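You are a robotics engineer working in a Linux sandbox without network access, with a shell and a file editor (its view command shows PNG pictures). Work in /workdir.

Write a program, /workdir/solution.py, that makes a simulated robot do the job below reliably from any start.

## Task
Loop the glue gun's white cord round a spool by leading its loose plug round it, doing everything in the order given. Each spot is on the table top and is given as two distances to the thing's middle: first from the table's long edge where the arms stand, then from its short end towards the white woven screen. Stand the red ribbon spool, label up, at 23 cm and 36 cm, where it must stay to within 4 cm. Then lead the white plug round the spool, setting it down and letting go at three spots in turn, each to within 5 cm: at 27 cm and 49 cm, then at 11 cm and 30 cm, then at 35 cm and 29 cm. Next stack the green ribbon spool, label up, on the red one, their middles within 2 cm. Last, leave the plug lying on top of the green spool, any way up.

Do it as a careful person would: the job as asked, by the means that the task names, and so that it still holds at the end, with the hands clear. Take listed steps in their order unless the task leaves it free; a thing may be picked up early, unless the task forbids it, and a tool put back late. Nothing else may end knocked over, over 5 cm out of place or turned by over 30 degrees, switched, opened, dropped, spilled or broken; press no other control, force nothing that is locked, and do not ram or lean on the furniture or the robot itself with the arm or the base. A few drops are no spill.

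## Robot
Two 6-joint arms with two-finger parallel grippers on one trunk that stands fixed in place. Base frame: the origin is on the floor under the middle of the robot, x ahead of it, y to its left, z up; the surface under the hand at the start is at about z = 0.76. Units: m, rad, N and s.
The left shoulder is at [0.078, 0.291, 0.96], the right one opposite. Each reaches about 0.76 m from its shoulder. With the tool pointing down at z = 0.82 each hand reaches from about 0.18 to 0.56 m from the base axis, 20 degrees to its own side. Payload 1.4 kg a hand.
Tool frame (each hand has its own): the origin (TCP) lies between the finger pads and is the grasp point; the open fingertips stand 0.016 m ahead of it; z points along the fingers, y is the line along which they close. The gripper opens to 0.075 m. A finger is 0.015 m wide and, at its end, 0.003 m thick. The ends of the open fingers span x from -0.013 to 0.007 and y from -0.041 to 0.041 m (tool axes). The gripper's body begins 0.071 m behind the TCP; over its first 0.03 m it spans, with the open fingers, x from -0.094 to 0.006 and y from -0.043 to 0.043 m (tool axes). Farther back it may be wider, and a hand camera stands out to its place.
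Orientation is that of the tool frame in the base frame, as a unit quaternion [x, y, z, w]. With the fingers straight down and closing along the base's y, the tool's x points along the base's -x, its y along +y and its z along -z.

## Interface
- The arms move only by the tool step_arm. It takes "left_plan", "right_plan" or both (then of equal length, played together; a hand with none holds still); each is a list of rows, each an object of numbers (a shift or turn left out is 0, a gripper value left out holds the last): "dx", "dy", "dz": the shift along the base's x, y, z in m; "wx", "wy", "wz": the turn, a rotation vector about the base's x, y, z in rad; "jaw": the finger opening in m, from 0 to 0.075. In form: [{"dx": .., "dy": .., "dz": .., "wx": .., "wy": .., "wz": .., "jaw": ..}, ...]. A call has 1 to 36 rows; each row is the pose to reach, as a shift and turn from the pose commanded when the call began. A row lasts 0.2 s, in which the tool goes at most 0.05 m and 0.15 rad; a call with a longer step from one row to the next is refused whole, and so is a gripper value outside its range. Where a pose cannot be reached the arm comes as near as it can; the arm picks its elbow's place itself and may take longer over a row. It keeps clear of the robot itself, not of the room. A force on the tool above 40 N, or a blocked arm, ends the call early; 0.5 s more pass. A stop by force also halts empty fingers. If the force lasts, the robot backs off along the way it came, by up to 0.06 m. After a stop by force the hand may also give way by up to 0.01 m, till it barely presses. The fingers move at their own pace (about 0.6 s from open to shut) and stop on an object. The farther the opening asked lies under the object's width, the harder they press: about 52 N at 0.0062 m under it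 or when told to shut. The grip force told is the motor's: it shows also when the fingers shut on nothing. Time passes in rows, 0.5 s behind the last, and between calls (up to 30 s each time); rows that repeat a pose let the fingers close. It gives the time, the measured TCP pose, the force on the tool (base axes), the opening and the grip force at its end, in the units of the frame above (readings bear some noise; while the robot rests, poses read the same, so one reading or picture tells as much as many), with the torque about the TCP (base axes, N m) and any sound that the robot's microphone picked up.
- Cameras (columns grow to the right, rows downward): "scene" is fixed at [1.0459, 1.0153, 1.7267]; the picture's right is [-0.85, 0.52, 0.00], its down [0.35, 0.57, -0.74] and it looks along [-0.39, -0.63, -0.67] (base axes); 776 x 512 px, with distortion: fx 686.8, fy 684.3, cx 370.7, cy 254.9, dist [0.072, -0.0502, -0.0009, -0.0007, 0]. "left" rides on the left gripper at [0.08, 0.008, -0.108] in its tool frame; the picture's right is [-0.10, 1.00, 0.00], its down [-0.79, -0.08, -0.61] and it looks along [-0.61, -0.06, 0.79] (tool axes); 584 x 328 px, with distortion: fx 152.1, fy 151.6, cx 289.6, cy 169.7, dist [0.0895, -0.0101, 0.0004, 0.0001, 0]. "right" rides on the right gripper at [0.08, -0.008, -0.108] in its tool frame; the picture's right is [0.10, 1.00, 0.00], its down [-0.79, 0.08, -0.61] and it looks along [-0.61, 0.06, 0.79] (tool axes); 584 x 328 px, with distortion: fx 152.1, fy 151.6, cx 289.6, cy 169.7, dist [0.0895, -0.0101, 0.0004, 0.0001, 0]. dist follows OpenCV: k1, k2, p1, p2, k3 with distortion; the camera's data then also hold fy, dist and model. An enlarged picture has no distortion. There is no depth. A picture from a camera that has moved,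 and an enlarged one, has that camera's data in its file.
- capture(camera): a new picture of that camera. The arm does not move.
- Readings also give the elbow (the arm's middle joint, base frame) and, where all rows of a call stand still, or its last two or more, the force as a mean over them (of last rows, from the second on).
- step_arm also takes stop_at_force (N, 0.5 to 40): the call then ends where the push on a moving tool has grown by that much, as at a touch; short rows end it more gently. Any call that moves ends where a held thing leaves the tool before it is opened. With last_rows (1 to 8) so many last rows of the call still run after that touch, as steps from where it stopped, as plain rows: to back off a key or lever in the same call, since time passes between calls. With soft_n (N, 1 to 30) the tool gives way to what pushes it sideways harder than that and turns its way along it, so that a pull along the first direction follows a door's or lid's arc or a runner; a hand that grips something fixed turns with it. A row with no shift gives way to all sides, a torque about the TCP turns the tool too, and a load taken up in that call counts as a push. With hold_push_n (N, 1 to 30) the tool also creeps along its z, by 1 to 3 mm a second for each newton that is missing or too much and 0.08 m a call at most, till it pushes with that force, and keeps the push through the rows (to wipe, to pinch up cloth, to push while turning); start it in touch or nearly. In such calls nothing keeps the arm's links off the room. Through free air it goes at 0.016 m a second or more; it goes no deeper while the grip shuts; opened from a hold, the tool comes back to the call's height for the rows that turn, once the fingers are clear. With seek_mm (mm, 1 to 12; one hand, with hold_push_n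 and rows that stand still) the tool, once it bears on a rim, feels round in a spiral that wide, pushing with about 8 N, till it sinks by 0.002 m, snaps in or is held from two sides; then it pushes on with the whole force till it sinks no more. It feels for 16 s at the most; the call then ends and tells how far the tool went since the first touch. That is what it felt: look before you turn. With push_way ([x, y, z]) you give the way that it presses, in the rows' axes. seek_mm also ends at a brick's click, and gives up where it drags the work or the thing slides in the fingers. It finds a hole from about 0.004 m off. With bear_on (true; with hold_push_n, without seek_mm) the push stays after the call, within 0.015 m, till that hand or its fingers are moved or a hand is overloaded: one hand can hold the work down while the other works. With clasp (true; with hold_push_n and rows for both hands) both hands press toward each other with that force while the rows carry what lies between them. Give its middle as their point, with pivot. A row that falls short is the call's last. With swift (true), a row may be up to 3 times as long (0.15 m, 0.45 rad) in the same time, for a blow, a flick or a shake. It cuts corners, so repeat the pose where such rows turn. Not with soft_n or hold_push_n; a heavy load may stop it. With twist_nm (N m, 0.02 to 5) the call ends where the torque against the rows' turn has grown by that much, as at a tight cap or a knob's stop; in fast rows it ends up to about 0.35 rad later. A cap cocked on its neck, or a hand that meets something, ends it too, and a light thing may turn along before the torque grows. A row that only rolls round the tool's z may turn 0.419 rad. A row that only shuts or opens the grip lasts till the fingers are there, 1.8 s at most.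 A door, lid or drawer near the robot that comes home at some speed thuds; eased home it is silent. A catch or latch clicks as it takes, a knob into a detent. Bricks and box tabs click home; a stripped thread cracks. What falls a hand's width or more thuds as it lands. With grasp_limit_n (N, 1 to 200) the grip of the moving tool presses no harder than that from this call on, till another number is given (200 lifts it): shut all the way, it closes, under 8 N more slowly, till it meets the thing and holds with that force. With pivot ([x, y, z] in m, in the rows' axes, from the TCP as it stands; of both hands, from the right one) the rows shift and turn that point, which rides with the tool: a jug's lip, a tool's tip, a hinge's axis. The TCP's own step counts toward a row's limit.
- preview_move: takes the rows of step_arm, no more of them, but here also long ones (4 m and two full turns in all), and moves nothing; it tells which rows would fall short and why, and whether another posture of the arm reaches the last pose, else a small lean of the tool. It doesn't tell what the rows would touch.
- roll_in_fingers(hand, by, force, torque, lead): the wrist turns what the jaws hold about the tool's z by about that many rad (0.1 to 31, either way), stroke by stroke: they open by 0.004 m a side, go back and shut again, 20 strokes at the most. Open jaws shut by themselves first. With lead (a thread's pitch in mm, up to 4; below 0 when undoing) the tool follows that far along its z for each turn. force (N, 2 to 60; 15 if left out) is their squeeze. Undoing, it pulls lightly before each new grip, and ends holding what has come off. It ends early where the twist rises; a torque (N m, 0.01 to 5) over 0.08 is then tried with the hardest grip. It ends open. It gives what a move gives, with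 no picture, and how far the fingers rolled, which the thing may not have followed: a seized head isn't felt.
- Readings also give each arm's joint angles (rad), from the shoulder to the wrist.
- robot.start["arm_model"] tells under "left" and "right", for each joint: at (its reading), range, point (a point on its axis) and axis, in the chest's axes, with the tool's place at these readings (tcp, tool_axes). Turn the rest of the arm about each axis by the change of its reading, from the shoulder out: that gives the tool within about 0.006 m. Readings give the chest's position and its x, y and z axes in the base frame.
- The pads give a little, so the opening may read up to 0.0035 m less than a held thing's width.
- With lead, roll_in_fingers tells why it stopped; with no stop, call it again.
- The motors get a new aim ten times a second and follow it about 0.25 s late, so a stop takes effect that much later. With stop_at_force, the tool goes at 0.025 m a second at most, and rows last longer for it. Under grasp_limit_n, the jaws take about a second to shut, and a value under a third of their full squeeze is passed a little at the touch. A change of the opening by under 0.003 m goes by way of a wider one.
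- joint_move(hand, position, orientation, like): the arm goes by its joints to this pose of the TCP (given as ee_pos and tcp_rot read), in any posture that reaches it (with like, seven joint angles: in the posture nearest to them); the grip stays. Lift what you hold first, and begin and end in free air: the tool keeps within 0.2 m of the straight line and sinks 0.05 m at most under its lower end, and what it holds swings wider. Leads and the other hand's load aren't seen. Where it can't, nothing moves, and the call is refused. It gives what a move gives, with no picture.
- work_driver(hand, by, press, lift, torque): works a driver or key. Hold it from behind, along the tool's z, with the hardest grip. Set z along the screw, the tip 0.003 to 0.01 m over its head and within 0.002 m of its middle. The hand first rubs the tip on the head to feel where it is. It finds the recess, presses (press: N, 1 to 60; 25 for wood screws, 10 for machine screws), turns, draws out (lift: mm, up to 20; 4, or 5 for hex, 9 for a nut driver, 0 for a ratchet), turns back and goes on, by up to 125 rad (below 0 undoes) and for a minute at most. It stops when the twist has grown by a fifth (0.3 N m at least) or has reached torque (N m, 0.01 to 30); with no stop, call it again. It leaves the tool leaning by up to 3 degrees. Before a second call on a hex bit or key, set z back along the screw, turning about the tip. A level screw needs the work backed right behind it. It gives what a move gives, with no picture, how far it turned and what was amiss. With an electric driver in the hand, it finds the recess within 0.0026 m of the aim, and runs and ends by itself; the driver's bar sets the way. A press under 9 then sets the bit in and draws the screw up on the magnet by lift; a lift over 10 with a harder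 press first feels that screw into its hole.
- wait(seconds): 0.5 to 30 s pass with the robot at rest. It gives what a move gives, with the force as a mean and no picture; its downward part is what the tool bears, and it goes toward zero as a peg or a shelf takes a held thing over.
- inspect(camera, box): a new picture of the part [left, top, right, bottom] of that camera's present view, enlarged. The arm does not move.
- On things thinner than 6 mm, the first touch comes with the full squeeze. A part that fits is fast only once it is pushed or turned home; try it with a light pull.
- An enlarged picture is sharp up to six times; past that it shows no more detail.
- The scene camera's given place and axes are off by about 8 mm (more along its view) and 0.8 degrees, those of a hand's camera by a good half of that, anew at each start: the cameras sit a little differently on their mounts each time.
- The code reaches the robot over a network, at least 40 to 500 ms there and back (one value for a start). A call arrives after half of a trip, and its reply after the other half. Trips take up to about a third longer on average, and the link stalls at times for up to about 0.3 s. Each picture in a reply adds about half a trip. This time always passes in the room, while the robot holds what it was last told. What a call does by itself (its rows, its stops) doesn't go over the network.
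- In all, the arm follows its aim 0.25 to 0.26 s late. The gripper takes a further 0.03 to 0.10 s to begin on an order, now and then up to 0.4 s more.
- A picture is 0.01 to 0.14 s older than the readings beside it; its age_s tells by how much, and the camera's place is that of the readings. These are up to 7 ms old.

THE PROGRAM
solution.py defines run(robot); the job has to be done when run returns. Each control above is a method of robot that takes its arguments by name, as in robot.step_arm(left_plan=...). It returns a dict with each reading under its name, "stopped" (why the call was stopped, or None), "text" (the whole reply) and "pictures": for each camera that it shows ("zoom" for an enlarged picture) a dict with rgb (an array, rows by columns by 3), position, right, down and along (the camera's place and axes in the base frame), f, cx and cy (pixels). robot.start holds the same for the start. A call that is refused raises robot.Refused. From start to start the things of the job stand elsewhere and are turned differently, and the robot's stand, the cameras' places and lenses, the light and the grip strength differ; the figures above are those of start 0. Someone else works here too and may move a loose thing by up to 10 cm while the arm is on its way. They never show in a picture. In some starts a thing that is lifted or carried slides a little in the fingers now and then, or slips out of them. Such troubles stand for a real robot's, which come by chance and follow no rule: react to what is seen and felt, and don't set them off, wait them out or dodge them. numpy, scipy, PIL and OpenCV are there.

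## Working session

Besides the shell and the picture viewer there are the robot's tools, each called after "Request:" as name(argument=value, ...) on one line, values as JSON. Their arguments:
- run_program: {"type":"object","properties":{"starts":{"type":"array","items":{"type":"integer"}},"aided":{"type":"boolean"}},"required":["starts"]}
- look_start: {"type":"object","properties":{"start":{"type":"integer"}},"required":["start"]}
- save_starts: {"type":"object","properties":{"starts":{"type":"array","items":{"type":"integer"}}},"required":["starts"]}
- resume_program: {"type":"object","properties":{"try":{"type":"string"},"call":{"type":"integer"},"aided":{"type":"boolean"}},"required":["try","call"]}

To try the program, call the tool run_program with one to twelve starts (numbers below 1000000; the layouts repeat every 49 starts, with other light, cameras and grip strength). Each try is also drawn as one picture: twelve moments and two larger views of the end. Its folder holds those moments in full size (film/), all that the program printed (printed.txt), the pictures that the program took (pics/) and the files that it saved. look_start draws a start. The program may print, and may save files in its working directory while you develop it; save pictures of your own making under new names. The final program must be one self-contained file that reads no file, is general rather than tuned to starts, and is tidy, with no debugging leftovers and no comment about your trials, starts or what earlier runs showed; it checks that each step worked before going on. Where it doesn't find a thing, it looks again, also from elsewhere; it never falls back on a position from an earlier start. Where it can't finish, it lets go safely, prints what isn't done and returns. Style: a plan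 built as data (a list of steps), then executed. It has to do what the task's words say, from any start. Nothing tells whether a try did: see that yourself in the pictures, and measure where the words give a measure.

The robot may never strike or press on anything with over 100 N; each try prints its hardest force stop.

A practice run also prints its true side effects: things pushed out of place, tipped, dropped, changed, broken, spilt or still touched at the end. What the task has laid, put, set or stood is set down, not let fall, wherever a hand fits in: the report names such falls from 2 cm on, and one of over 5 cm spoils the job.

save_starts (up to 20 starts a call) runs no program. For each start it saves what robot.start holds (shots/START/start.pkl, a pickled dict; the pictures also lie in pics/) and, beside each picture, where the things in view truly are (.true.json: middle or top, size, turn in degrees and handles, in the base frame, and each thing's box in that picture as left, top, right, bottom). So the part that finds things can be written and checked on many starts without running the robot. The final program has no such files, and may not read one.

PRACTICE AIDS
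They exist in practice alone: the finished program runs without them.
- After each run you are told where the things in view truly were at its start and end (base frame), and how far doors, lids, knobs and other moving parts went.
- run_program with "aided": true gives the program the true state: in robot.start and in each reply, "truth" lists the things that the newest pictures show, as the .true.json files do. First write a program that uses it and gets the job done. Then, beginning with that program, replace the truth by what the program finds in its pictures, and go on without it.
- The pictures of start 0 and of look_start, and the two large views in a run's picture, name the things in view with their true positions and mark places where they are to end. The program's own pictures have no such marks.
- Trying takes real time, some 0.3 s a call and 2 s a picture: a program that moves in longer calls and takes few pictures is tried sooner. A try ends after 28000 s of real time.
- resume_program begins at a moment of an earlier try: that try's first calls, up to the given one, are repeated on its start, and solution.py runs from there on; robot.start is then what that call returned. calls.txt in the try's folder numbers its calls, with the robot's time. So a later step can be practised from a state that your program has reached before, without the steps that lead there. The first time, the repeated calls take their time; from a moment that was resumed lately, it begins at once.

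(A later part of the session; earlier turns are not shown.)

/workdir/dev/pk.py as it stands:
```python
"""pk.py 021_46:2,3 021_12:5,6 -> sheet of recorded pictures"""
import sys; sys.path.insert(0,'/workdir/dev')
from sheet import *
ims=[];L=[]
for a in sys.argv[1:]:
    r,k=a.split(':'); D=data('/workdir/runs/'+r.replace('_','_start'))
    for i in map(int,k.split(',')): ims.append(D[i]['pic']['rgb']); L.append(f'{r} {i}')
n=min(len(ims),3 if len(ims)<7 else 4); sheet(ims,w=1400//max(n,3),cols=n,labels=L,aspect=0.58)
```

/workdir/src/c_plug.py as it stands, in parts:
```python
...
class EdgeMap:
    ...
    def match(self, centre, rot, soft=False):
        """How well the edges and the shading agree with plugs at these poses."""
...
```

Request:
run_program(starts=[800115,800164,800015,800021,800025,800019], aided=true)

```text
start 800115: the program ran to its end; ended at 742 s after 427 calls; force stops 0; side effects: none; picture: runs/043_start800115/film.png
truly, at the start (base frame, m): ribbon spool middle [0.513, -0.094, 0.777], turned 46.0 degrees; craft table far end top [0.55, 0.23, 0.76], turned 0.0 degrees; glue gun plug middle [0.675, -0.026, 0.78], turned -41.0 degrees; craft table top [0.66, -0.5, 0.76], turned 0.0 degrees; ribbon spool middle [0.292, -0.176, 0.777], turned -105.0 degrees; small wooden block middle [0.33, -0.33, 0.765], turned 0.0 degrees; small wooden block middle [0.41, -0.33, 0.765], turned 0.0 degrees; small wooden block middle [0.25, -0.33, 0.765], turned 0.0 degrees; craft adhesive tube middle [0.52, -0.23, 0.771], turned 90.0 degrees; adhesive tube cap middle [0.582, -0.23, 0.779], turned 90.0 degrees; small wooden block middle [0.45, -0.41, 0.765], turned 0.0 degrees; wooden plaque middle [0.55, -0.33, 0.767],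 turned 0.0 degrees; candle holder middle [0.318, -0.506, 0.822], turned 0.0 degrees; round glass plate middle [0.32, -0.51, 0.762], turned 0.0 degrees; square base board middle [0.545, -0.47, 0.766], turned 0.0 degrees; wooden slat middle [0.723, -0.13, 0.773], turned 90.0 degrees
truly, at the end (base frame, m): ribbon spool middle [0.425, 0.102, 0.777], turned 67.0 degrees; craft table far end top [0.55, 0.23, 0.76], turned 0.0 degrees; glue gun plug middle [0.432, 0.065, 0.846], turned -16.0 degrees; craft table top [0.66, -0.5, 0.76], turned 0.0 degrees; ribbon spool middle [0.429, 0.093, 0.811], turned -73.0 degrees; candle holder middle [0.318, -0.506, 0.822], turned 0.0 degrees; round glass plate middle [0.32, -0.51, 0.762], turned 0.0 degrees; small wooden block middle [0.25, -0.33, 0.765], turned 0.0 degrees; small wooden block middle [0.33, -0.33, 0.765], turned 0.0 degrees; small wooden block middle [0.41, -0.33, 0.765], turned 0.0 degrees; small wooden block middle [0.45, -0.41, 0.765], turned 0.0 degrees; square base board middle [0.545, -0.47, 0.766], turned 0.0 degrees; wooden plaque middle [0.55, -0.33, 0.767], turned 0.0 degrees; wooden slat middle [0.237, -0.82, 0.773], turned 90.0 degrees; wooden slat middle [0.286, -0.82, 0.773], turned 90.0 degrees; craft adhesive tube middle [0.52, -0.23, 0.771], turned 90.0 degrees
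truly, parts that move: glue gun stand turns from 0 (shut) to 120 (open) degrees: -0 at the start, -0 to -0 on the way, -0 at the end; loaded glue stick slides from 0 (shut) to 134 (open) mm: 0 at the start, 0 to 0 on the way, 0 at the end; glue gun trigger turns from 0 (shut) to 20 (open) degrees: -0 at the start, -0 to -0 on the way, -0 at the end

start 800164: the program ran to its end; ended at 827 s after 510 calls; force stops 0; side effects: none; picture: runs/043_start800164/film.png
truly, at the start (base frame, m): ribbon spool middle [0.513, -0.094, 0.777], turned 46.0 degrees; craft table far end top [0.55, 0.23, 0.76], turned 0.0 degrees; glue gun plug middle [0.675, -0.026, 0.78], turned -41.0 degrees; craft table top [0.66, -0.5, 0.76], turned 0.0 degrees; ribbon spool middle [0.292, -0.176, 0.777], turned -105.0 degrees; candle holder middle [0.318, -0.506, 0.822], turned 0.0 degrees; round glass plate middle [0.32, -0.51, 0.762], turned 0.0 degrees; small wooden block middle [0.45, -0.41, 0.765], turned 0.0 degrees; small wooden block middle [0.33, -0.33, 0.765], turned 0.0 degrees; small wooden block middle [0.25, -0.33, 0.765], turned 0.0 degrees; small wooden block middle [0.41, -0.33, 0.765], turned 0.0 degrees; square base board middle [0.545, -0.47, 0.766], turned 0.0 degrees; paint brush middle [0.562, -0.6, 0.767], turned -17.0 degrees; stir stick middle [0.538, -0.678, 0.761], turned 14.0 degrees; wooden slat middle [0.337, -0.82, 0.773], turned 90.0 degrees; wooden slat middle [0.286, -0.82, 0.773], turned 90.0 degrees
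truly, at the end (base frame, m): ribbon spool middle [0.424, 0.112, 0.777], turned 62.0 degrees; craft table far end top [0.55, 0.23, 0.76], turned 0.0 degrees; glue gun plug middle [0.407, 0.091, 0.845], turned -55.0 degrees; craft table top [0.66, -0.5, 0.76], turned 0.0 degrees; ribbon spool middle [0.429, 0.111, 0.811], turned -71.0 degrees; candle holder middle [0.318, -0.506, 0.822], turned 0.0 degrees; round glass plate middle [0.32, -0.51, 0.762], turned 0.0 degrees; small wooden block middle [0.25, -0.33, 0.765], turned 0.0 degrees; small wooden block middle [0.33, -0.33, 0.765], turned 0.0 degrees; small wooden block middle [0.41, -0.33, 0.765], turned 0.0 degrees; small wooden block middle [0.45, -0.41, 0.765], turned 0.0 degrees; square base board middle [0.545, -0.47, 0.766], turned 0.0 degrees; wooden plaque middle [0.55, -0.33, 0.767], turned 0.0 degrees; wooden slat middle [0.237, -0.82, 0.773], turned 90.0 degrees; wooden slat middle [0.286, -0.82, 0.773], turned 90.0 degrees; craft adhesive tube middle [0.52, -0.23, 0.771], turned 90.0 degrees
truly, parts that move: loaded glue stick slides from 0 (shut) to 134 (open) mm: 0 at the start, 0 to 0 on the way, 0 at the end; glue gun stand turns from 0 (shut) to 120 (open) degrees: -0 at the start, -0 to -0 on the way, -0 at the end; glue gun trigger turns from 0 (shut) to 20 (open) degrees: -0 at the start, -0 to -0 on the way, -0 at the end

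start 800015: the program ran to its end; ended at 743 s after 462 calls; force stops 0; side effects: none; picture: runs/043_start800015/film.png
truly, at the start (base frame, m): ribbon spool middle [0.594, -0.035, 0.777], turned 90.0 degrees; craft table far end top [0.6, 0.28, 0.76], turned 0.0 degrees; glue gun plug middle [0.682, 0.038, 0.78], turned -57.0 degrees; craft table top [0.71, -0.45, 0.76], turned 0.0 degrees; ribbon spool middle [0.333, -0.103, 0.777], turned -96.0 degrees; small wooden block middle [0.3, -0.28, 0.765], turned 0.0 degrees; small wooden block middle [0.38, -0.28, 0.765], turned 0.0 degrees; small wooden block middle [0.46, -0.28, 0.765], turned 0.0 degrees; craft adhesive tube middle [0.57, -0.18, 0.771], turned 90.0 degrees; small wooden block middle [0.5, -0.36, 0.765], turned 0.0 degrees; candle holder middle [0.368, -0.456, 0.822], turned 0.0 degrees; adhesive tube cap middle [0.632, -0.18, 0.779], turned 90.0 degrees; wooden plaque middle [0.6, -0.28, 0.767], turned 0.0 degrees; round glass plate middle [0.37, -0.46, 0.762], turned 0.0 degrees
truly, at the end (base frame, m): ribbon spool middle [0.48, 0.125, 0.777], turned 111.0 degrees; craft table far end top [0.6, 0.28, 0.76], turned 0.0 degrees; glue gun plug middle [0.485, 0.121, 0.845], turned -48.0 degrees; craft table top [0.71, -0.45, 0.76], turned 0.0 degrees; candle holder middle [0.368, -0.456, 0.822], turned 0.0 degrees; round glass plate middle [0.37, -0.46, 0.762], turned 0.0 degrees; small wooden block middle [0.3, -0.28, 0.765], turned 0.0 degrees; small wooden block middle [0.38, -0.28, 0.765], turned 0.0 degrees; small wooden block middle [0.46, -0.28, 0.765], turned 0.0 degrees; small wooden block middle [0.5, -0.36, 0.765], turned 0.0 degrees; wooden slat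 middle [0.287, -0.77, 0.773], turned 90.0 degrees; wooden slat middle [0.336, -0.77, 0.773], turned 90.0 degrees; wooden slat middle [0.387, -0.77, 0.773], turned 90.0 degrees; square base board middle [0.595, -0.42, 0.766], turned 0.0 degrees
truly, parts that move: glue gun trigger turns from 0 (shut) to 20 (open) degrees: -0 at the start, -0 to -0 on the way, -0 at the end; glue gun stand turns from 0 (shut) to 120 (open) degrees: -0 at the start, -0 to -0 on the way, -0 at the end; loaded glue stick slides from 0 (shut) to 134 (open) mm: 0 at the start, 0 to 0 on the way, 0 at the end

start 800021: the program ran to its end; ended at 673 s after 429 calls; force stops 0; side effects: none; picture: runs/043_start800021/film.png
truly, at the start (base frame, m): ribbon spool middle [0.496, -0.083, 0.777], turned -98.0 degrees; craft table far end top [0.6, 0.23, 0.76], turned 0.0 degrees; glue gun plug middle [0.591, -0.055, 0.78], turned -149.0 degrees; craft table top [0.71, -0.5, 0.76], turned 0.0 degrees; ribbon spool middle [0.35, -0.197, 0.777], turned -174.0 degrees; small wooden block middle [0.38, -0.33, 0.765], turned 0.0 degrees; small wooden block middle [0.3, -0.33, 0.765], turned 0.0 degrees; small wooden block middle [0.46, -0.33, 0.765], turned 0.0 degrees; craft adhesive tube middle [0.57, -0.23, 0.771], turned 90.0 degrees; adhesive tube cap middle [0.632, -0.23, 0.779], turned 90.0 degrees; small wooden block middle [0.5, -0.41, 0.765], turned 0.0 degrees; wooden plaque middle [0.6, -0.33, 0.767], turned 0.0 degrees; candle holder middle [0.368, -0.506, 0.822], turned 0.0 degrees; round glass plate middle [0.37, -0.51, 0.762], turned 0.0 degrees; square base board middle [0.595, -0.47, 0.766], turned 0.0 degrees
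truly, at the end (base frame, m): ribbon spool middle [0.474, 0.099, 0.777], turned -81.0 degrees; craft table far end top [0.6, 0.23, 0.76], turned 0.0 degrees; glue gun plug middle [0.5, 0.094, 0.843], turned -152.0 degrees; craft table top [0.71, -0.5, 0.76], turned 0.0 degrees; ribbon spool middle [0.482, 0.096, 0.811], turned -118.0 degrees; candle holder middle [0.368, -0.506, 0.822], turned 0.0 degrees; small wooden block middle [0.3, -0.33, 0.765], turned 0.0 degrees; round glass plate middle [0.37, -0.51, 0.762], turned 0.0 degrees; small wooden block middle [0.38, -0.33, 0.765], turned 0.0 degrees; small wooden block middle [0.46, -0.33, 0.765], turned 0.0 degrees; small wooden block middle [0.5, -0.41, 0.765], turned 0.0 degrees; wooden slat middle [0.287, -0.82, 0.773], turned 90.0 degrees; front screen wing middle [0.044, 0.812, 0.847], turned to 0.0 degrees (shut 0.0, open 80.0); wooden slat middle [0.336, -0.82, 0.773], turned 90.0 degrees; square base board middle [0.595, -0.47, 0.766], turned 0.0 degrees
truly, parts that move: front screen wing turns from 0 (shut) to 80 (open) degrees: 0 at the start, 0 to 0 on the way, 0 at the end; glue gun trigger turns from 0 (shut) to 20 (open) degrees: -0 at the start, -0 to -0 on the way, -0 at the end; glue gun stand turns from 0 (shut) to 120 (open) degrees: -0 at the start, -0 to -0 on the way, -0 at the end; loaded glue stick slides from 0 (shut) to 134 (open) mm: 0 at the start, 0 to 0 on the way, 0 at the end

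start 800025: the program ran to its end; ended at 629 s after 382 calls; force stops 0; side effects: none; picture: runs/043_start800025/film.png
truly, at the start (base frame, m): ribbon spool middle [0.496, -0.04, 0.777], turned -137.0 degrees; craft table far end top [0.6, 0.23, 0.76], turned 0.0 degrees; glue gun plug middle [0.708, -0.009, 0.78], turned -27.0 degrees; craft table top [0.71, -0.5, 0.76], turned 0.0 degrees; ribbon spool middle [0.321, -0.125, 0.777], turned -177.0 degrees; small wooden block middle [0.3, -0.33, 0.765], turned 0.0 degrees; small wooden block middle [0.38, -0.33, 0.765], turned 0.0 degrees; small wooden block middle [0.46, -0.33, 0.765], turned 0.0 degrees; craft adhesive tube middle [0.57, -0.23, 0.771], turned 90.0 degrees; adhesive tube cap middle [0.632, -0.23, 0.779], turned 90.0 degrees; small wooden block middle [0.5, -0.41, 0.765], turned 0.0 degrees; wooden plaque middle [0.6, -0.33, 0.767], turned 0.0 degrees; candle holder middle [0.368, -0.506, 0.822], turned 0.0 degrees
truly, at the end (base frame, m): ribbon spool middle [0.478, 0.087, 0.777], turned -126.0 degrees; craft table far end top [0.6, 0.23, 0.76], turned 0.0 degrees; glue gun plug middle [0.488, 0.098, 0.842], turned -41.0 degrees; craft table top [0.71, -0.5, 0.76], turned 0.0 degrees; ribbon spool middle [0.479, 0.085, 0.811], turned -110.0 degrees; candle holder middle [0.368, -0.506, 0.822], turned 0.0 degrees; small wooden block middle [0.3, -0.33, 0.765], turned 0.0 degrees; round glass plate middle [0.37, -0.51, 0.762], turned 0.0 degrees; small wooden block middle [0.38, -0.33, 0.765], turned 0.0 degrees; small wooden block middle [0.46, -0.33, 0.765], turned 0.0 degrees; small wooden block middle [0.5, -0.41, 0.765], turned 0.0 degrees; front screen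 wing middle [0.044, 0.812, 0.847], turned to 0.0 degrees (shut 0.0, open 80.0); wooden slat middle [0.287, -0.82, 0.773], turned 90.0 degrees; wooden slat middle [0.336, -0.82, 0.773], turned 90.0 degrees; square base board middle [0.595, -0.47, 0.766], turned 0.0 degrees
truly, parts that move: front screen wing turns from 0 (shut) to 80 (open) degrees: 0 at the start, 0 to 0 on the way, 0 at the end; glue gun stand turns from 0 (shut) to 120 (open) degrees: -0 at the start, -0 to -0 on the way, -0 at the end; glue gun trigger turns from 0 (shut) to 20 (open) degrees: -0 at the start, -0 to -0 on the way, -0 at the end; loaded glue stick slides from 0 (shut) to 134 (open) mm: 0 at the start, 0 to 0 on the way, 0 at the end

start 800019: the program ran to its end; ended at 815 s after 526 calls; force stops 0; side effects: none; picture: runs/043_start800019/film.png
truly, at the start (base frame, m): ribbon spool middle [0.455, -0.03, 0.777], turned 78.0 degrees; craft table far end top [0.55, 0.28, 0.76], turned 0.0 degrees; glue gun plug middle [0.61, -0.012, 0.78], turned -23.0 degrees; craft table top [0.66, -0.45, 0.76], turned 0.0 degrees; ribbon spool middle [0.308, -0.087, 0.777], turned -103.0 degrees; small wooden block middle [0.33, -0.28, 0.765], turned 0.0 degrees; small wooden block middle [0.25, -0.28, 0.765], turned 0.0 degrees; small wooden block middle [0.41, -0.28, 0.765], turned 0.0 degrees; craft adhesive tube middle [0.52, -0.18, 0.771], turned 90.0 degrees; small wooden block middle [0.45, -0.36, 0.765], turned 0.0 degrees; adhesive tube cap middle [0.582, -0.18, 0.779], turned 90.0 degrees; wooden plaque middle [0.55, -0.28, 0.767], turned 0.0 degrees; candle holder middle [0.318, -0.456, 0.822], turned 0.0 degrees; round glass plate middle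 [0.32, -0.46, 0.762], turned 0.0 degrees; square base board middle [0.545, -0.42, 0.766], turned 0.0 degrees
truly, at the end (base frame, m): ribbon spool middle [0.425, 0.125, 0.777], turned 91.0 degrees; craft table far end top [0.55, 0.28, 0.76], turned 0.0 degrees; glue gun plug middle [0.446, 0.109, 0.811], turned -34.0 degrees; craft table top [0.66, -0.45, 0.76], turned 0.0 degrees; ribbon spool middle [0.363, 0.096, 0.795], turned -62.0 degrees; candle holder middle [0.318, -0.456, 0.822], turned 0.0 degrees; round glass plate middle [0.32, -0.46, 0.762], turned 0.0 degrees; small wooden block middle [0.25, -0.28, 0.765], turned 0.0 degrees; small wooden block middle [0.33, -0.28, 0.765], turned 0.0 degrees; small wooden block middle [0.45, -0.36, 0.765], turned 0.0 degrees; small wooden block middle [0.41, -0.28, 0.765], turned 0.0 degrees; wooden slat middle [0.237, -0.77, 0.773], turned 90.0 degrees; square base board middle [0.545, -0.42, 0.766], turned 0.0 degrees; wooden slat middle [0.286, -0.77, 0.773], turned 90.0 degrees; wooden slat middle [0.337, -0.77, 0.773], turned 90.0 degrees; paint brush middle [0.562, -0.55, 0.767], turned -17.0 degrees
truly, parts that move: loaded glue stick slides from 0 (shut) to 134 (open) mm: 0 at the start, 0 to 0 on the way, 0 at the end; glue gun trigger turns from 0 (shut) to 20 (open) degrees: -0 at the start, -0 to -0 on the way, -0 at the end; glue gun stand turns from 0 (shut) to 120 (open) degrees: -0 at the start, -0 to -0 on the way, -0 at the end
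UNFINISHED the green spool could not be measured
```

```bash
cd /workdir && python3 dev/lay5.py '043*'; for s in 800019 800164; do echo == $s; sed -n '/STEP lay/,$p' runs/043_start$s/log.txt | grep -v "WAY\|heights" | cut -c1-150 | head -70; done
```

```text
 2 043_800025 y  39 p/r -30/ -10 t 28 op30 held [ 0.5  1.0] -> -51/   1 t 50 dy  10 rest [ 1.5  0.4] 8.2 
41 043_800015 y  38 p/r -21/ -53 t 59 op35 held [-0.2 -0.5] -> -49/ -15 t 49 dy   4 rest [ 0.5 -0.8] 8.5 
43 043_800115 y 106 p/r -19/ -49 t 85 op22 held [-0.1 -3.1] ->   ?/   ? t 78 dy -21 rest [-1.7 -5.8] 2.1 !!!!
45 043_800019 y  35 p/r -18/ -28 t 27 op34 held [ 0.9  0.1] ->  60/ 116 t 92 dy  43 rest [ 4.8 -0.2] 7.3 !!!
47 043_800021 y -52 p/r -11/  17 t 34 op35 held [-0.5  1.0] -> -39/  15 t 49 dy -10 rest [ 1.3  1.3] 8.3 
== 800019
STEP lay the plug on the green spool call 318
  plan left 0.1901 [-17.  -0.  -0.  -0.]
  plan right 4.2352 [-69. -11.  29.   9.]
   spool green l [-0.2 -0.8  6.5] 1.32 err [ 0.1  0.9 -0.3] i 68 call 321
FORCED OFFSET [ 0.8829  0.4695 -0.    ]
   TRACK 0.37 [12.2  7.3  2.2] 22/-20/-28 el52 | [11.4  5.7  2.1] 31.0 28 i 69 call 324
  down -0.0036 -0.0189 r 0.499 [10.7  5.2  2.7  3.1  5.2  2.8  0.3  0.1  0.1]
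   TRACK 0.35 [12.   7.2  2.7] 24/-19/-20 el30 | [11.4  5.7  2.1] 31.0 28 i 70 call 337
  opening 0.0339 [-0.0032  0.0016  0.0016] level -0.0012
   INHAND grip [ 0.8 -1.1  0.4] 28.0 26 0.0339 i 71
   INHAND over [ 0.8 -1.   0.3] 35.0 27 0.0338 i 72
  down -0.0007 -0.0132 r 0.4094 [10.3  4.2  4.   3.1  2.7  0.3  0.9]
   HELD [0.7 0.1 9.3] 0.034
end.h plug [ 0.5 -1.2  8.9] 35.0 27 [-0.5 -1.4  1.7] [-0.2 -1.8  5.1] call 357 t 564.0
   spool green l [-0.2 -0.8  6.5] 1.20 err [ 0.   1.  -0.3] i 74 call 363
   spool green l [-0.1 -1.   6.4] 1.40 err [ 0.1  0.8 -0.4] i 75 call 366
   FOOT [-0.4  0.4  0. ] [-0.5 -1.4  3.4] [-0.2 -1.8  6.8] i 76
   FIND 0.31 [5.1 1.1 4. ] -51/-64/-127 el63 | [3.8 0.8 7.3] 78.0 92 i 77 call 370
   FIND 0.11 [4.2 2.2 6.9] 141/60/116 el63 | [3.8 0.8 7.3] 78.0 92 i 77 call 370
   PLUG 0.15 [5.  2.6 3.7] -37/-62/-110 el68 | [3.8 0.8 7.3] 78.0 92 i 78 call 373
   spool green l [-0.2 -0.8  6.6] 1.21 err [ 0.   1.  -0.2] i 79 call 374
  on top? [ 0.0519  0.0335 -0.0286] 0.76 True 0.0
  plan left 0.3 [  0. -17.  -0.  -0.]
  plan right 2.4014 [ 52.  -6. -23.  -0.]
   spool green l [-0.2 -0.8  6.6] 1.23 err [ 0.   1.  -0.2] i 81 call 378
   TRACK 0.46 [4.5 3.4 5.5] -36/-61/-108 el62 | [3.8 0.8 7.3] 78.0 92 i 82 call 381
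  down -0.0143 -0.0158 r 0.4353 [11.9  6.   5.6  3.9  3.   3.7  2.9  4.6  2.1  0.2  0.2]
   TRACK -0.09 [6.6 4.1 3.8] 20/-66/-72 el39 | [4.2 0.6 6.7] 96.0 107 i 83 call 395
  opening 0.0 [-0.0027  0.0009 -0.0027] level 0.0007
   spool green l None 0.56 err i 84 call 402
   spool green l None 0.56 err i 84 call 402
   spool green l None 0.56 err i 86 call 404
   spool green l None 0.56 err i 86 call 404
   spool green l None 0.56 err i 89 call 409
   spool green l None 0.56 err i 89 call 409
   spool green l None 0.56 err i 92 call 420
   spool green l None 0.56 err i 92 call 420
   spool green l None 0.56 err i 95 call 427
   spool green l None 0.56 err i 95 call 427
   spool green l None 0.56 err i 98 call 438
   spool green l None 0.56 err i 98 call 438
   spool green l None 0.56 err i 102 call 448
   spool green l None 0.56 err i 102 call 448
   spool green l [-6.  -2.4 -2.8] 0.63 err [ 0.7  2.  -8. ] i 105 call 459
   spool green l None 0.56 err i 106 call 462
   spool green l None 0.56 err i 106 call 462
   spool green l None 0.56 err i 108 call 464
   spool green l None 0.56 err i 108 call 464
   spool green l None 0.56 err i 111 call 468
   spool green l None 0.56 err i 111 call 468
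   spool green l None 0.56 err i 114 call 479
   spool green l None 0.56 err i 114 call 479
   spool green l None 0.56 err i 117 call 486
   spool green l None 0.56 err i 117 call 486
   spool green l None 0.56 err i 120 call 497
   spool green l None 0.56 err i 120 call 497
   spool green l None 0.56 err i 124 call 507
   spool green l None 0.56 err i 124 call 507
   spool green l [-5.8 -2.3 -2.7] 0.62 err [-5.3 -0.8 -6.1] i 127 call 518
   spool green l None 0.56 err i 128 call 521
   spool green l None 0.56 err i 128 call 521
   spool green l None 0.56 err i 130 call 523
   spool green l None 0.56 err i 130 call 523
UNFINISHED the green spool could not be measured
end plug [ 1.6 -3.1  5.1] 56.0 49 [-0.5 -1.5  1.7] [-6.7 -4.4  3.5] call 526 t 814.8
== 800164
STEP lay the plug on the green spool call 392
  plan left 0.5975 [-23. -17.  -6.  -0.]
  plan right 3.9825 [-57. -11.  23.  -0.]
   spool green l [-0.3  1.9  7.5] 1.30 err [-0.1  0.1  0.7] i 84 call 395
FORCED OFFSET [ 0.6951  0.7189 -0.    ]
   TRACK 0.41 [13.   8.   2.8] 5/-18/-54 el47 | [11.7  6.7  2. ] 30.0 51 i 85 call 398
  down -0.0007 -0.0181 r 0.5257 [13.1  3.9  3.6  3.1  3.1  2.   1.1  0.4  0.5]
   TRACK 0.39 [11.9  8.4  3.1] 8/-18/-45 el31 | [11.7  6.7  2. ] 30.0 51 i 86 call 410
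  opening 0.049 [-0.0081  0.0013 -0.0024] level 0.0052
   INHAND grip [-0.3 -1.3  1. ] 31.0 50 0.049 i 87
   STOP step_arm stopped in row 9 (left hand): the held thing left the tool; the commanded pose is now the measured one
   HELD [12.7  7.6 19.4] 0.0
end.h plug [14.4  8.6  2. ] 29.0 51 [-0.6  1.9  1.7] [-0.2  1.8  5.1] call 418 t 670.6
   spool green l [0.2 1.6 7. ] 1.20 err [ 0.4 -0.2  0.2] i 89 call 423
   spool green l [-0.7  2.3  8.2] 1.29 err [-0.5  0.5  1.4] i 90 call 426
   FOOT [ 0.1 -0.3  0. ] [-0.6  1.9  3.4] [-0.2  1.8  6.8] i 91
   FIND 0.80 [15.4  9.7  3. ] 2/-22/-49 el74 | [14.4  8.6  2. ] 29.0 51 i 92 call 430
   PLUG 0.63 [15.9 10.   2.7] 3/-19/-46 el54 | [14.4  8.6  2. ] 29.0 51 i 93 call 433
   spool green l None 0.56 err i 94 call 434
   spool green l None 0.56 err i 94 call 434
   spool green l None 0.56 err i 95 call 435
   spool green l None 0.56 err i 95 call 435
   spool green l [0.1 2.2 6.9] 1.16 err [0.3 0.4 0.1] i 99 call 447
   spool green l [0.1 1.8 7.1] 1.20 err [0.3 0.  0.3] i 100 call 450
  on top? [ 0.1582  0.0815 -0.0447] 0.76 True 0.0
  plan left 0.34 [-34.  -6.  -0.  -0.]
  plan right 4.0667 [-57.  -0.  34.  -0.]
   spool green l [-0.6  1.9  7.9] 1.24 err [-0.4  0.1  1.1] i 102 call 454
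   TRACK 0.33 [16.1 10.1  3. ] 8/-11/-46 el38 | [14.4  8.6  2. ] 29.0 51 i 103 call 457
  down 0.0033 -0.0177 r 0.5484 [13.2  7.6  4.9  0.1  4.1  0.5  0.3]
   TRACK 0.28 [15.2 10.3  3.1] 9/-30/-44 el19 | [14.4  8.6  2. ] 29.0 51 i 104 call 468
  opening 0.0345 [-0.0029 -0.     -0.002 ] level 0.0101
   INHAND grip [ 1.5 -1.7  0.1] 25.0 57 0.0345 i 105
   INHAND over [ 1.4 -1.3  0.2] 29.0 56 0.0339 i 106
  down -0.0089 -0.0125 r 0.4115 [9.9 7.3 4.  4.1 4.5 4.1 1.8 0.3]
   HELD [-1.4  2.   9.7] 0.034
end.h plug [-2.4  0.8  8.7] 29.0 56 [-0.6  1.9  1.7] [-0.2  1.8  5.1] call 488 t 773.8
   spool green l [0.3 2.2 7.2] 0.84 err [0.4 0.1 0.4] i 108 call 494
   spool green l [-1.   2.7  8.6] 0.83 err [-0.9  0.6  1.8] i 109 call 497
   FOOT [ 0.3 -0.3  0. ] [-0.6  2.2  3.4] [-0.1  2.1  6.8] i 110
   FIND 0.44 [ 0.5 -2.5  2.8] 38/12/-53 el59 | [-2.3  0.1  8.5] 35.0 45 i 111 call 501
   FIND 0.53 [-1.4  1.3  9.3] 13/-19/-48 el60 | [-2.3  0.1  8.5] 35.0 45 i 111 call 501
   PLUG none i 112
   PLUG 0.34 [-1.8  0.8  9.3] 13/-19/-45 el61 | [-2.3  0.1  8.5] 35.0 45 i 112 call 504
   spool green l [-0.1  1.4  7. ] 0.81 err [ 0.  -0.7  0.2] i 113 call 505
  on top? [-0.0175 -0.0061  0.0236] 0.8267 True 0.5704
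end plug [-2.3  0.1  8.5] 35.0 45 [-0.6  2.2  1.7] [-0.1  2.1  5.1] call 510 t 823.1
RESULT done
```

```bash
cd /workdir/dev && python3 pk.py 043_800019:72,75,77,78,81,82,83,84; grep -h "heights" ../runs/043_start800019/log.txt | tail -3
```

```text
     heights 2.0 -10.0 -6.0 miss 0.0004 [0.6953 0.619 ]
     heights 4.0 -18.0 -10.0 miss 0.0002 [0.4853 0.7175]
     heights 38.0 3.0 16.0 miss 0.0033 [0.2975 0.4646]
```

View /workdir/dev/a.png

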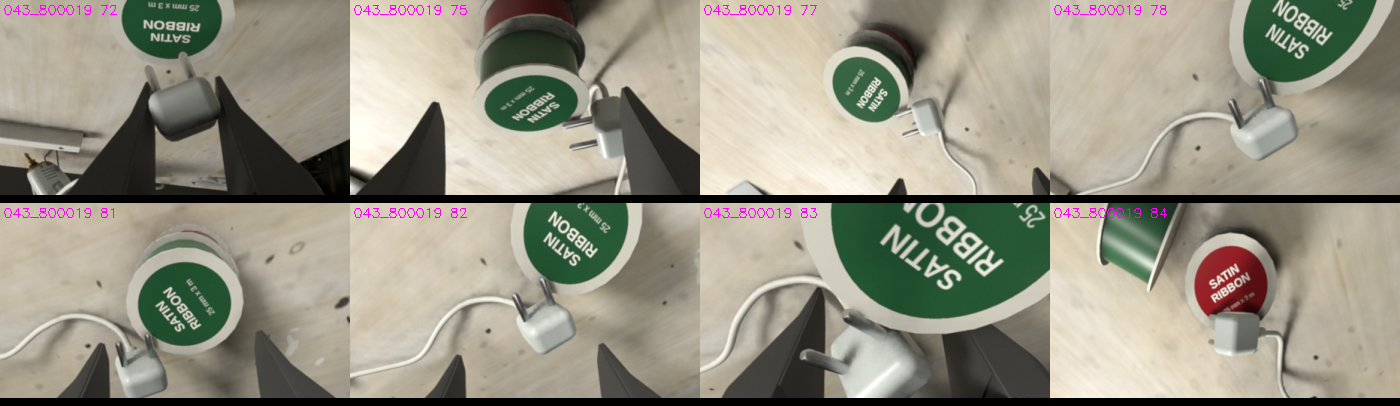

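```bash
cd /workdir && cat > dev/h1.py <<'EOF'
import glob,re,numpy as np
rows=[]
for f in sorted(glob.glob('/workdir/runs/0[34]*/log.txt')):
    if int(f.split('/')[-2][:3])<34: continue
    L=open(f).read().split('\n'); H=[]
    for l in L:
        m=re.match(r'\s+heights (\S+) (\S+) (\S+) miss (\S+) \[(\S+)\s+(\S+?)\s*\]',l)
        if m: H.append([float(x) for x in m.groups()]); continue
        m=re.match(r'\s+PLUG (\S+) \[([^\]]*)\] (\S+) el(\d+) \| \[([^\]]*)\]',l)
        if m and H:
            sc=float(m[1]); est=np.array(m[2].split(),float); tr=np.array(m[5].split(),float)
            h=min(H,key=lambda h:abs((h[4]+h[5])/2-10*max(abs(h[0])/1000-0.015,0)-sc))
            rows.append((f.split('/')[-2],h,est,tr,sc))
        if 'FIND' in l: H=[]
import collections
for name,sel in (('table',lambda r:r[3][2]<3.2 and r[2][2]<5),('top',lambda r:r[3][2]>7.8 and r[2][2]>6)):
    a=np.array([r[1][0] for r in rows if sel(r)]); print(name,len(a),'crossing-resting mean %.1f sd %.1f'%(a.mean(),a.std()),np.percentile(a,[0,1,5,50,95,99,100]))
    a=np.array([r[1][3] for r in rows if sel(r)]); print('  miss',np.percentile(a,[50,95,99,100]))
for r in rows:
    if abs(r[1][0])>17 or 3.2<r[3][2]<7.8: print(r[0],r[1],r[2],r[3],r[4])
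EOF
python3 dev/h1.py
cat > dev/h2.py <<'EOF'
import glob,re,numpy as np
for lo,hi in ((0.018,0.026),(0.026,0.032),(0.032,0.04),(0.04,0.06)):
  n=ch=lost=0; ex=[]
  for f in sorted(glob.glob('/workdir/runs/0[34]*/log.txt')):
    if int(f.split('/')[-2][:3])<30: continue
    t=open(f).read()
    for m in re.finditer(r'INHAND grip [^\n]* (0\.\d+) i \d+\n(.*?)HELD \[[^\]]*\] (\S+)',t,re.S):
        a,b=float(m[1]),float(m[3])
        if lo<=a<hi:
            n+=1
            if b<0.015: lost+=1; ex.append((f.split('/')[-2],a,b))
            elif abs(a-b)>0.004: ch+=1; ex.append((f.split('/')[-2],a,b))
  print(lo,hi,n,'changed',ch,'lost',lost,ex[:14])
EOF
python3 dev/h2.py
```

```text
table 407 crossing-resting mean 3.3 sd 12.6 [-33.   -27.94 -22.     5.    19.    22.    24.  ]
  miss [0.0021   0.00797  0.011676 0.0191  ]
top 66 crossing-resting mean -3.4 sd 14.1 [-37.   -35.7  -31.75  -1.    20.75  24.05  26.  ]
  miss [0.0022  0.0112  0.01251 0.0129 ]
034_start1025 [21.0, 8.0, -0.0, 0.0041, 0.5248, 0.4621] [ 19.2 -14.5   3.1] [ 18.  -15.2   2. ] 0.43
034_start1025 [20.0, 12.0, -0.0, 0.0021, 0.675, 0.5563] [-13.4   7.    3. ] [-13.2   5.3   2. ] 0.57
034_start1025 [53.0, 16.0, 4.0, 0.0015, 0.5379, 0.4647] [ 2.3 -1.   2.9] [-0.5 -1.3  8.4] 0.13
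034_start1027 [18.0, -7.0, 7.0, 0.0014, 0.4219, 0.6818] [ 12.  -16.4   3.1] [ 11.1 -14.5   2. ] 0.52
034_start1027 [-11.0, -13.0, -21.0, 0.0016, 0.6146, 0.7382] [ 0.7  4.6 10.3] [0.2 5.6 7.3] 0.68
034_start12345 [23.0, 15.0, 11.0, 0.0005, 0.4474, 0.6087] [ 0.2 -1.2  7.7] [-0.4 -0.5  8.5] 0.44
034_start297 [19.0, 6.0, -0.0, 0.0012, 0.404, 0.6222] [  4.4 -14.2   3. ] [  3.6 -13.5   2. ] 0.47
034_start34567 [20.0, 8.0, 6.0, 0.001, 0.7211, 0.6043] [20.6 -9.2  3. ] [ 19.7 -10.6   2. ] 0.62
034_start34567 [-21.0, -34.0, -35.0, 0.0009, 0.5305, 0.44] [19.7 -9.8  5. ] [ 19.7 -10.6   2. ] 0.43
034_start34567 [21.0, 2.0, -3.0, 0.001, 0.8477, 0.7297] [ 23.1 -10.7   2.9] [ 21.7 -10.7   2. ] 0.73
034_start34567 [19.0, -5.0, -19.0, 0.0008, 0.828, 0.7652] [-9.3  6.8  3.1] [-9.1  6.   2. ] 0.75
034_start72 [-32.0, -46.0, -33.0, 0.0024, 0.206, 0.5427] [ 23.1 -10.9   2.3] [ 23.  -11.1   2. ] 0.21
034_start7777 [24.0, 11.0, -2.0, 0.003, 0.4954, 0.5287] [24.  -9.9  3. ] [ 22.4 -11.    2. ] 0.43
034_start7777 [18.0, 8.0, 5.0, 0.0013, 0.4449, 0.5155] [ 24.1 -11.    3. ] [ 22.4 -11.    2. ] 0.45
035_start102900 [18.0, 2.0, 6.0, 0.0008, 0.6, 0.4352] [19.4 -9.4  3. ] [ 18.  -10.9   2. ] 0.49
035_start102900 [-19.0, -26.0, -26.0, 0.0012, 0.4729, 0.3399] [18.4 -9.9  5. ] [ 18.  -10.9   2. ] 0.37
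035_start102900 [22.0, 1.0, -1.0, 0.0007, 0.7031, 0.4751] [ 19.4 -11.2   3.1] [ 18.  -10.9   2. ] 0.52
035_start102900 [19.0, 4.0, -8.0, 0.0021, 0.8321, 0.6437] [-13.    8.4   3. ] [-12.4   7.1   2. ] 0.7
035_start110254 [18.0, -18.0, 3.0, 0.0047, 0.7869, 0.8061] [  3.5 -13.6   3. ] [  2.3 -11.5   2. ] 0.77
035_start110254 [-23.0, -10.0, -33.0, 0.0028, 0.6404, 0.6396] [-11.3   5.9   0.9] [-12.7   7.3   2. ] 0.56
035_start110254 [-32.0, -12.0, -11.0, 0.0099, 0.3146, 0.4728] [ 0.8  1.2 10.4] [-0.2  2.   8.5] 0.22
035_start147014 [19.0, 6.0, 9.0, 0.0055, 0.3186, 0.5911] [ 22.2 -15.6   3. ] [ 20.5 -14.3   2. ] 0.42
035_start147014 [22.0, 2.0, 8.0, 0.0012, 0.4703, 0.5564] [ 21.7 -14.7   3. ] [ 20.5 -14.3   2. ] 0.45
035_start147014 [18.0, -19.0, 5.0, 0.0023, 0.5915, 0.7053] [  6.1 -14.3   2.9] [  5.5 -13.9   2. ] 0.62
035_start147014 [-33.0, -23.0, -23.0, 0.0022, 0.3348, 0.5634] [0.  1.3 8.5] [-0.5  1.6  7.8] 0.26
035_start196018 [-30.0, -39.0, -53.0, 0.0042, 0.5133, 0.4636] [17.2 -8.9  3.4] [17.1 -9.2  2. ] 0.34
035_start196018 [18.0, -7.0, -5.0, 0.0001, 0.9067, 0.9364] [12.6  6.7  3. ] [12.   6.4  2. ] 0.89
035_start294037 [20.0, -8.0, 5.0, 0.0029, 0.565, 0.711] [ 12.7 -12.4   3. ] [ 11.9 -10.3   2. ] 0.58
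035_start294037 [-22.0, -65.0, -35.0, 0.0023, 0.4599, 0.5629] [ 12.2 -11.9   4.9] [ 11.9 -10.3   2. ] 0.44
035_start294037 [22.0, -5.0, 4.0, 0.0038, 0.6872, 0.6727] [ 12.2 -10.4   3.1] [ 11.9 -10.3   2. ] 0.61
035_start294037 [18.0, -16.0, 1.0, 0.0002, 0.6193, 0.7502] [  3.2 -13.8   3.1] [  3.5 -13.4   2. ] 0.65
035_start294037 [-27.0, -15.0, -15.0, 0.0041, 0.2282, 0.4945] [-12.3   6.6   2. ] [-11.8   6.9   1.5] 0.24
035_start343039 [19.0, 3.0, -12.0, 0.0022, 0.671, 0.6165] [-12.3   6.2   3. ] [-12.4   4.7   2. ] 0.6
035_start392041 [-33.0, -23.0, -20.0, 0.0012, 0.2265, 0.688] [20.8 -9.8  0.9] [ 20.2 -10.2   2. ] 0.28
035_start441043 [-22.0, -38.0, -29.0, 0.002, 0.6052, 0.3518] [ 24.1 -11.3   4.7] [ 24.5 -11.6   2. ] 0.41
035_start441043 [-20.0, -18.0, -9.0, 0.0017, 0.6785, 0.5983] [-13.2   7.3   2.9] [-13.3   7.1   2. ] 0.59
035_start441043 [19.0, 1.0, 6.0, 0.0002, 0.5943, 0.702] [14.   8.8  2.7] [12.8  7.7  2. ] 0.61
035_start441043 [19.0, 2.0, 6.0, 0.0002, 0.628, 0.6653] [13.   7.   2.7] [11.8  6.   2. ] 0.61
035_start441043 [-31.0, -10.0, -16.0, 0.0112, 0.4048, 0.2775] [ 1.   2.6 10.7] [1.  1.5 8.4] 0.18
035_start539047 [-19.0, -26.0, -13.0, 0.0002, 0.6007, 0.6012] [ 11.8 -15.    1.1] [ 11.1 -14.5   2. ] 0.56
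038_start102900 [20.0, 2.0, -23.0, 0.0035, 0.5599, 0.4503] [19.6 -9.5  3.1] [ 18.  -10.9   2. ] 0.45
038_start102900 [-23.0, -28.0, -31.0, 0.0011, 0.3171, 0.2672] [18.3 -9.9  5. ] [ 18.  -10.9   2. ] 0.21
038_start102900 [22.0, 1.0, -19.0, 0.0028, 0.7057, 0.4167] [ 19.8 -11.2   3.1] [ 18.  -10.9   2. ] 0.49
038_start147014 [18.0, 2.0, 12.0, 0.0016, 0.2996, 0.5716] [ 22.2 -15.6   3. ] [ 20.5 -14.3   2. ] 0.4
038_start147014 [21.0, 3.0, 8.0, 0.0017, 0.4342, 0.5892] [ 21.8 -14.5   3. ] [ 20.5 -14.3   2. ] 0.45
038_start147014 [-23.0, -7.0, -16.0, 0.0028, 0.5925, 0.3163] [ 0.8  0.6 10.4] [0.6 0.5 8.6] 0.37
038_start196018 [-31.0, -37.0, -51.0, 0.0041, 0.4636, 0.4055] [17.3 -8.9  3.3] [17.1 -9.2  2. ] 0.27
038_start196018 [-32.0, -63.0, -24.0, 0.004, 0.2734, 0.6114] [-0.5 -0.5  7.7] [-0.3  0.4  8.2] 0.27
038_start196018 [44.0, 23.0, 36.0, 0.0053, 0.6466, 0.5832] [3.8 1.2 6. ] [2.3 2.2 7.7] 0.32
038_start196018 [44.0, 23.0, 36.0, 0.0053, 0.6466, 0.5832] [3.4 1.4 7.2] [2.3 2.2 7.7] 0.32
038_start196018 [-25.0, -11.0, -16.0, 0.005, 0.54, 0.5668] [-0.6  3.7 10.4] [-0.3  4.1  8.7] 0.45
038_start294037 [23.0, -5.0, -6.0, 0.0022, 0.6997, 0.6953] [ 12.2 -10.4   3.1] [ 11.9 -10.3   2. ] 0.62
038_start294037 [-25.0, -7.0, -14.0, 0.004, 0.5878, 0.5528] [-10.9   7.6   2.9] [-10.8   7.1   2. ] 0.47
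038_start294037 [-31.0, -10.0, -15.0, 0.0123, 0.4981, 0.3263] [ 1.8  0.6 10.6] [ 1.9 -0.1  8.6] 0.26
038_start600001 [18.0, -13.0, 3.0, 0.0016, 0.5058, 0.4006] [ 19.2 -14.5   3.1] [ 18.  -15.2   2. ] 0.42
038_start600002 [23.0, 4.0, 13.0, 0.0, 0.3917, 0.7424] [-0.6 -1.8  7.8] [-1.2 -1.   8.5] 0.49
038_start600002 [-18.0, -15.0, -21.0, 0.0034, 0.6378, 0.846] [11.2  1.2  1.2] [11.1  1.6  1.9] 0.71
038_start600002 [-22.0, -10.0, -11.0, 0.0117, 0.5488, 0.8714] [11.7  0.6  3. ] [11.1  1.6  1.9] 0.64
038_start600003 [18.0, -1.0, 7.0, 0.0015, 0.3766, 0.6476] [ 11.8 -16.2   3.1] [ 11.1 -14.5   2. ] 0.48
038_start600005 [-20.0, -24.0, -27.0, 0.0026, 0.4546, 0.3667] [18.3 -9.9  5. ] [ 18.  -10.9   2. ] 0.36
038_start600005 [24.0, 0.0, -20.0, 0.004, 0.7531, 0.4579] [ 19.9 -11.2   3.1] [ 18.  -10.9   2. ] 0.52
038_start600006 [-23.0, -0.0, -2.0, 0.0021, 0.7488, 0.85] [  3.2 -12.2   2.9] [  3.  -11.5   2.1] 0.72
038_start600006 [19.0, -7.0, 4.0, 0.0037, 0.7343, 0.7749] [  3.3 -12.2   3.1] [  3.  -11.5   2.1] 0.72
038_start600006 [-20.0, -12.0, -15.0, 0.0082, 0.5427, 0.5082] [-0.7  2.3 10.7] [-0.2  1.3  8.6] 0.47
038_start600007 [-23.0, -18.0, -16.0, 0.0009, 0.5285, 0.4196] [-2.  -3.7  7.8] [-2.3 -3.5  7.2] 0.39
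038_start600007 [-13.0, -14.0, -16.0, 0.001, 0.576, 0.4842] [-2.3 -4.   9.4] [-2.3 -3.5  7.2] 0.53
039_start600002 [20.0, 9.0, 8.0, 0.0011, 0.6083, 0.6172] [-0.4 -0.5  8.5] [-0.7 -0.   8.6] 0.56
039_start600007 [49.0, -7.0, 15.0, 0.0014, 0.4452, 0.485] [ 1.4 -3.1  2.8] [-0.6 -1.6  8.6] 0.13
039_start700003 [21.0, -6.0, -8.0, 0.0129, 0.5573, 0.4313] [ 1.2 -0.1  9.6] [ 0.8 -0.5  8.6] 0.44
039_start700010 [19.0, 7.0, 1.0, 0.0034, 0.4835, 0.4965] [ 19.2 -14.5   3. ] [ 18.  -15.2   2. ] 0.45
039_start700017 [21.0, -19.0, 4.0, 0.002, 0.6607, 0.7777] [  3.2 -12.6   3. ] [  2.6 -12.1   2. ] 0.66
039_start700017 [23.0, -21.0, 8.0, 0.0011, 0.7218, 0.8448] [13.1  7.6  3. ] [12.1  7.3  2. ] 0.7
039_start700031 [-19.0, -14.0, -26.0, 0.0062, 0.5641, 0.4033] [25.2 -9.7  1.2] [24.5 -9.5  2. ] 0.44
039_start700045 [-25.0, -30.0, -49.0, 0.0042, 0.5531, 0.481] [ 21.6 -10.1   4.3] [ 21.4 -10.    2. ] 0.42
039_start700053 [19.0, 2.0, -13.0, 0.001, 0.7601, 0.5161] [-12.3   5.8   3. ] [-12.4   4.3   2. ] 0.6
039_start700061 [18.0, -0.0, 7.0, 0.0004, 0.3, 0.6739] [ 12.  -16.1   3. ] [ 11.1 -14.5   2. ] 0.46
041_start800017 [-22.0, -35.0, -26.0, 0.004, 0.4771, 0.5017] [ 24.5 -11.3   4.2] [ 24.5 -11.6   2. ] 0.42
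041_start800017 [-37.0, -18.0, -24.0, 0.0112, 0.5564, 0.2659] [1.3 2.4 9. ] [1.  1.8 8.4] 0.19
041_start800066 [-28.0, -50.0, -17.0, 0.0045, 0.493, 0.4832] [-13.4   6.8   0.1] [-14.    6.7   2.1] 0.35
041_start800066 [29.0, -2.0, -1.0, 0.0058, 0.2986, 0.4798] [3.4 2.8 4.1] [2.  3.3 8.7] 0.25
041_start800066 [35.0, 4.0, 14.0, 0.0055, 0.379, 0.2751] [4.7 1.9 4.1] [3.7 2.3 8.5] 0.13
042_start800003 [26.0, 11.0, 17.0, 0.0115, 0.3184, 0.5491] [ 1.2 -1.1  7.6] [ 0.3 -1.3  8.5] 0.33
042_start800017 [-25.0, -36.0, -25.0, 0.0025, 0.4966, 0.3447] [ 24.5 -11.2   3.9] [ 24.5 -11.6   2. ] 0.32
042_start800017 [-23.0, -22.0, -10.0, 0.0023, 0.6953, 0.5663] [-13.    7.8   3. ] [-13.2   7.5   2. ] 0.55
042_start800017 [19.0, 1.0, -3.0, 0.0014, 0.7282, 0.704] [13.7  8.4  2.6] [12.6  7.2  2. ] 0.67
042_start800017 [18.0, 4.0, -3.0, 0.0008, 0.7508, 0.7884] [12.2  7.1  2.6] [11.2  6.   1.9] 0.74
042_start800066 [-24.0, -38.0, -29.0, 0.003, 0.5754, 0.238] [ 24.3 -11.2   4.3] [ 24.5 -11.6   2. ] 0.32
042_start800066 [-22.0, -9.0, -15.0, 0.0003, 0.5715, 0.4536] [-13.1   8.    3. ] [-13.2   7.5   2.1] 0.44
042_start800066 [18.0, -16.0, -6.0, 0.0028, 0.5492, 0.5727] [13.6  8.   2.9] [12.3  7.2  1.9] 0.53
042_start800115 [-26.0, -44.0, -27.0, 0.0012, 0.5422, 0.3015] [ 24.4 -11.2   4.2] [ 24.5 -11.6   2. ] 0.31
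042_start800115 [-18.0, -16.0, -8.0, 0.0016, 0.6707, 0.5829] [-13.1   8.1   2.7] [-13.2   7.6   2.1] 0.6
042_start800164 [-25.0, -41.0, -29.0, 0.0046, 0.4455, 0.3034] [ 24.4 -11.3   4.4] [ 24.5 -11.6   2. ] 0.27
042_start800164 [-23.0, -22.0, -14.0, 0.0026, 0.6388, 0.4604] [-12.8   7.7   1.3] [-13.3   7.5   2.1] 0.47
042_start800164 [18.0, 1.0, -6.0, 0.0001, 0.5191, 0.5714] [13.1  8.2  2.9] [11.8  7.2  1.9] 0.51
043_start800019 [19.0, 3.0, 9.0, 0.0021, 0.6027, 0.5199] [ 19.2 -14.5   3. ] [ 18.  -15.2   2. ] 0.52
043_start800019 [38.0, 3.0, 16.0, 0.0033, 0.2975, 0.4646] [5.  2.6 3.7] [3.8 0.8 7.3] 0.15
043_start800115 [-26.0, -44.0, -30.0, 0.0016, 0.5367, 0.2283] [ 24.3 -11.2   4.3] [ 24.5 -11.6   2. ] 0.27
043_start800164 [-24.0, -42.0, -29.0, 0.0043, 0.4569, 0.409] [ 24.3 -11.3   4.5] [ 24.5 -11.6   2. ] 0.35
043_start800164 [-21.0, -18.0, -11.0, 0.0009, 0.6603, 0.6543] [-13.1   7.7   3. ] [-13.3   7.5   2. ] 0.6
043_start800164 [19.0, 2.0, -4.0, 0.0004, 0.7681, 0.6517] [14.7  8.7  2.8] [13.4  7.5  2. ] 0.67
043_start800164 [21.0, 1.0, -2.0, 0.0003, 0.7479, 0.7792] [13.7  6.9  2.7] [12.5  5.7  2. ] 0.7
043_start800164 [20.0, 1.0, -4.0, 0.0018, 0.7977, 0.9118] [12.8  7.8  2.7] [11.7  6.7  2. ] 0.81
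043_start800164 [-35.0, -19.0, -19.0, 0.0033, 0.5269, 0.5573] [-1.8  0.8  9.3] [-2.3  0.1  8.5] 0.34
0.018 0.026 8 changed 0 lost 0 []
0.026 0.032 281 changed 0 lost 0 []
0.032 0.04 83 changed 4 lost 3 [('033_start1025', 0.0336, 0.029), ('033_start45678', 0.0398, 0.005), ('039_start600007', 0.0329, 0.0), ('042_start800066', 0.0335, 0.029), ('042_start800164', 0.0333, 0.029), ('043_start800015', 0.0362, 0.007), ('043_start800164', 0.0345, 0.029)]
0.04 0.06 24 changed 2 lost 1 [('033_start45678', 0.0484, 0.038), ('035_start392041', 0.0433, 0.035), ('043_start800164', 0.049, 0.0)]
```

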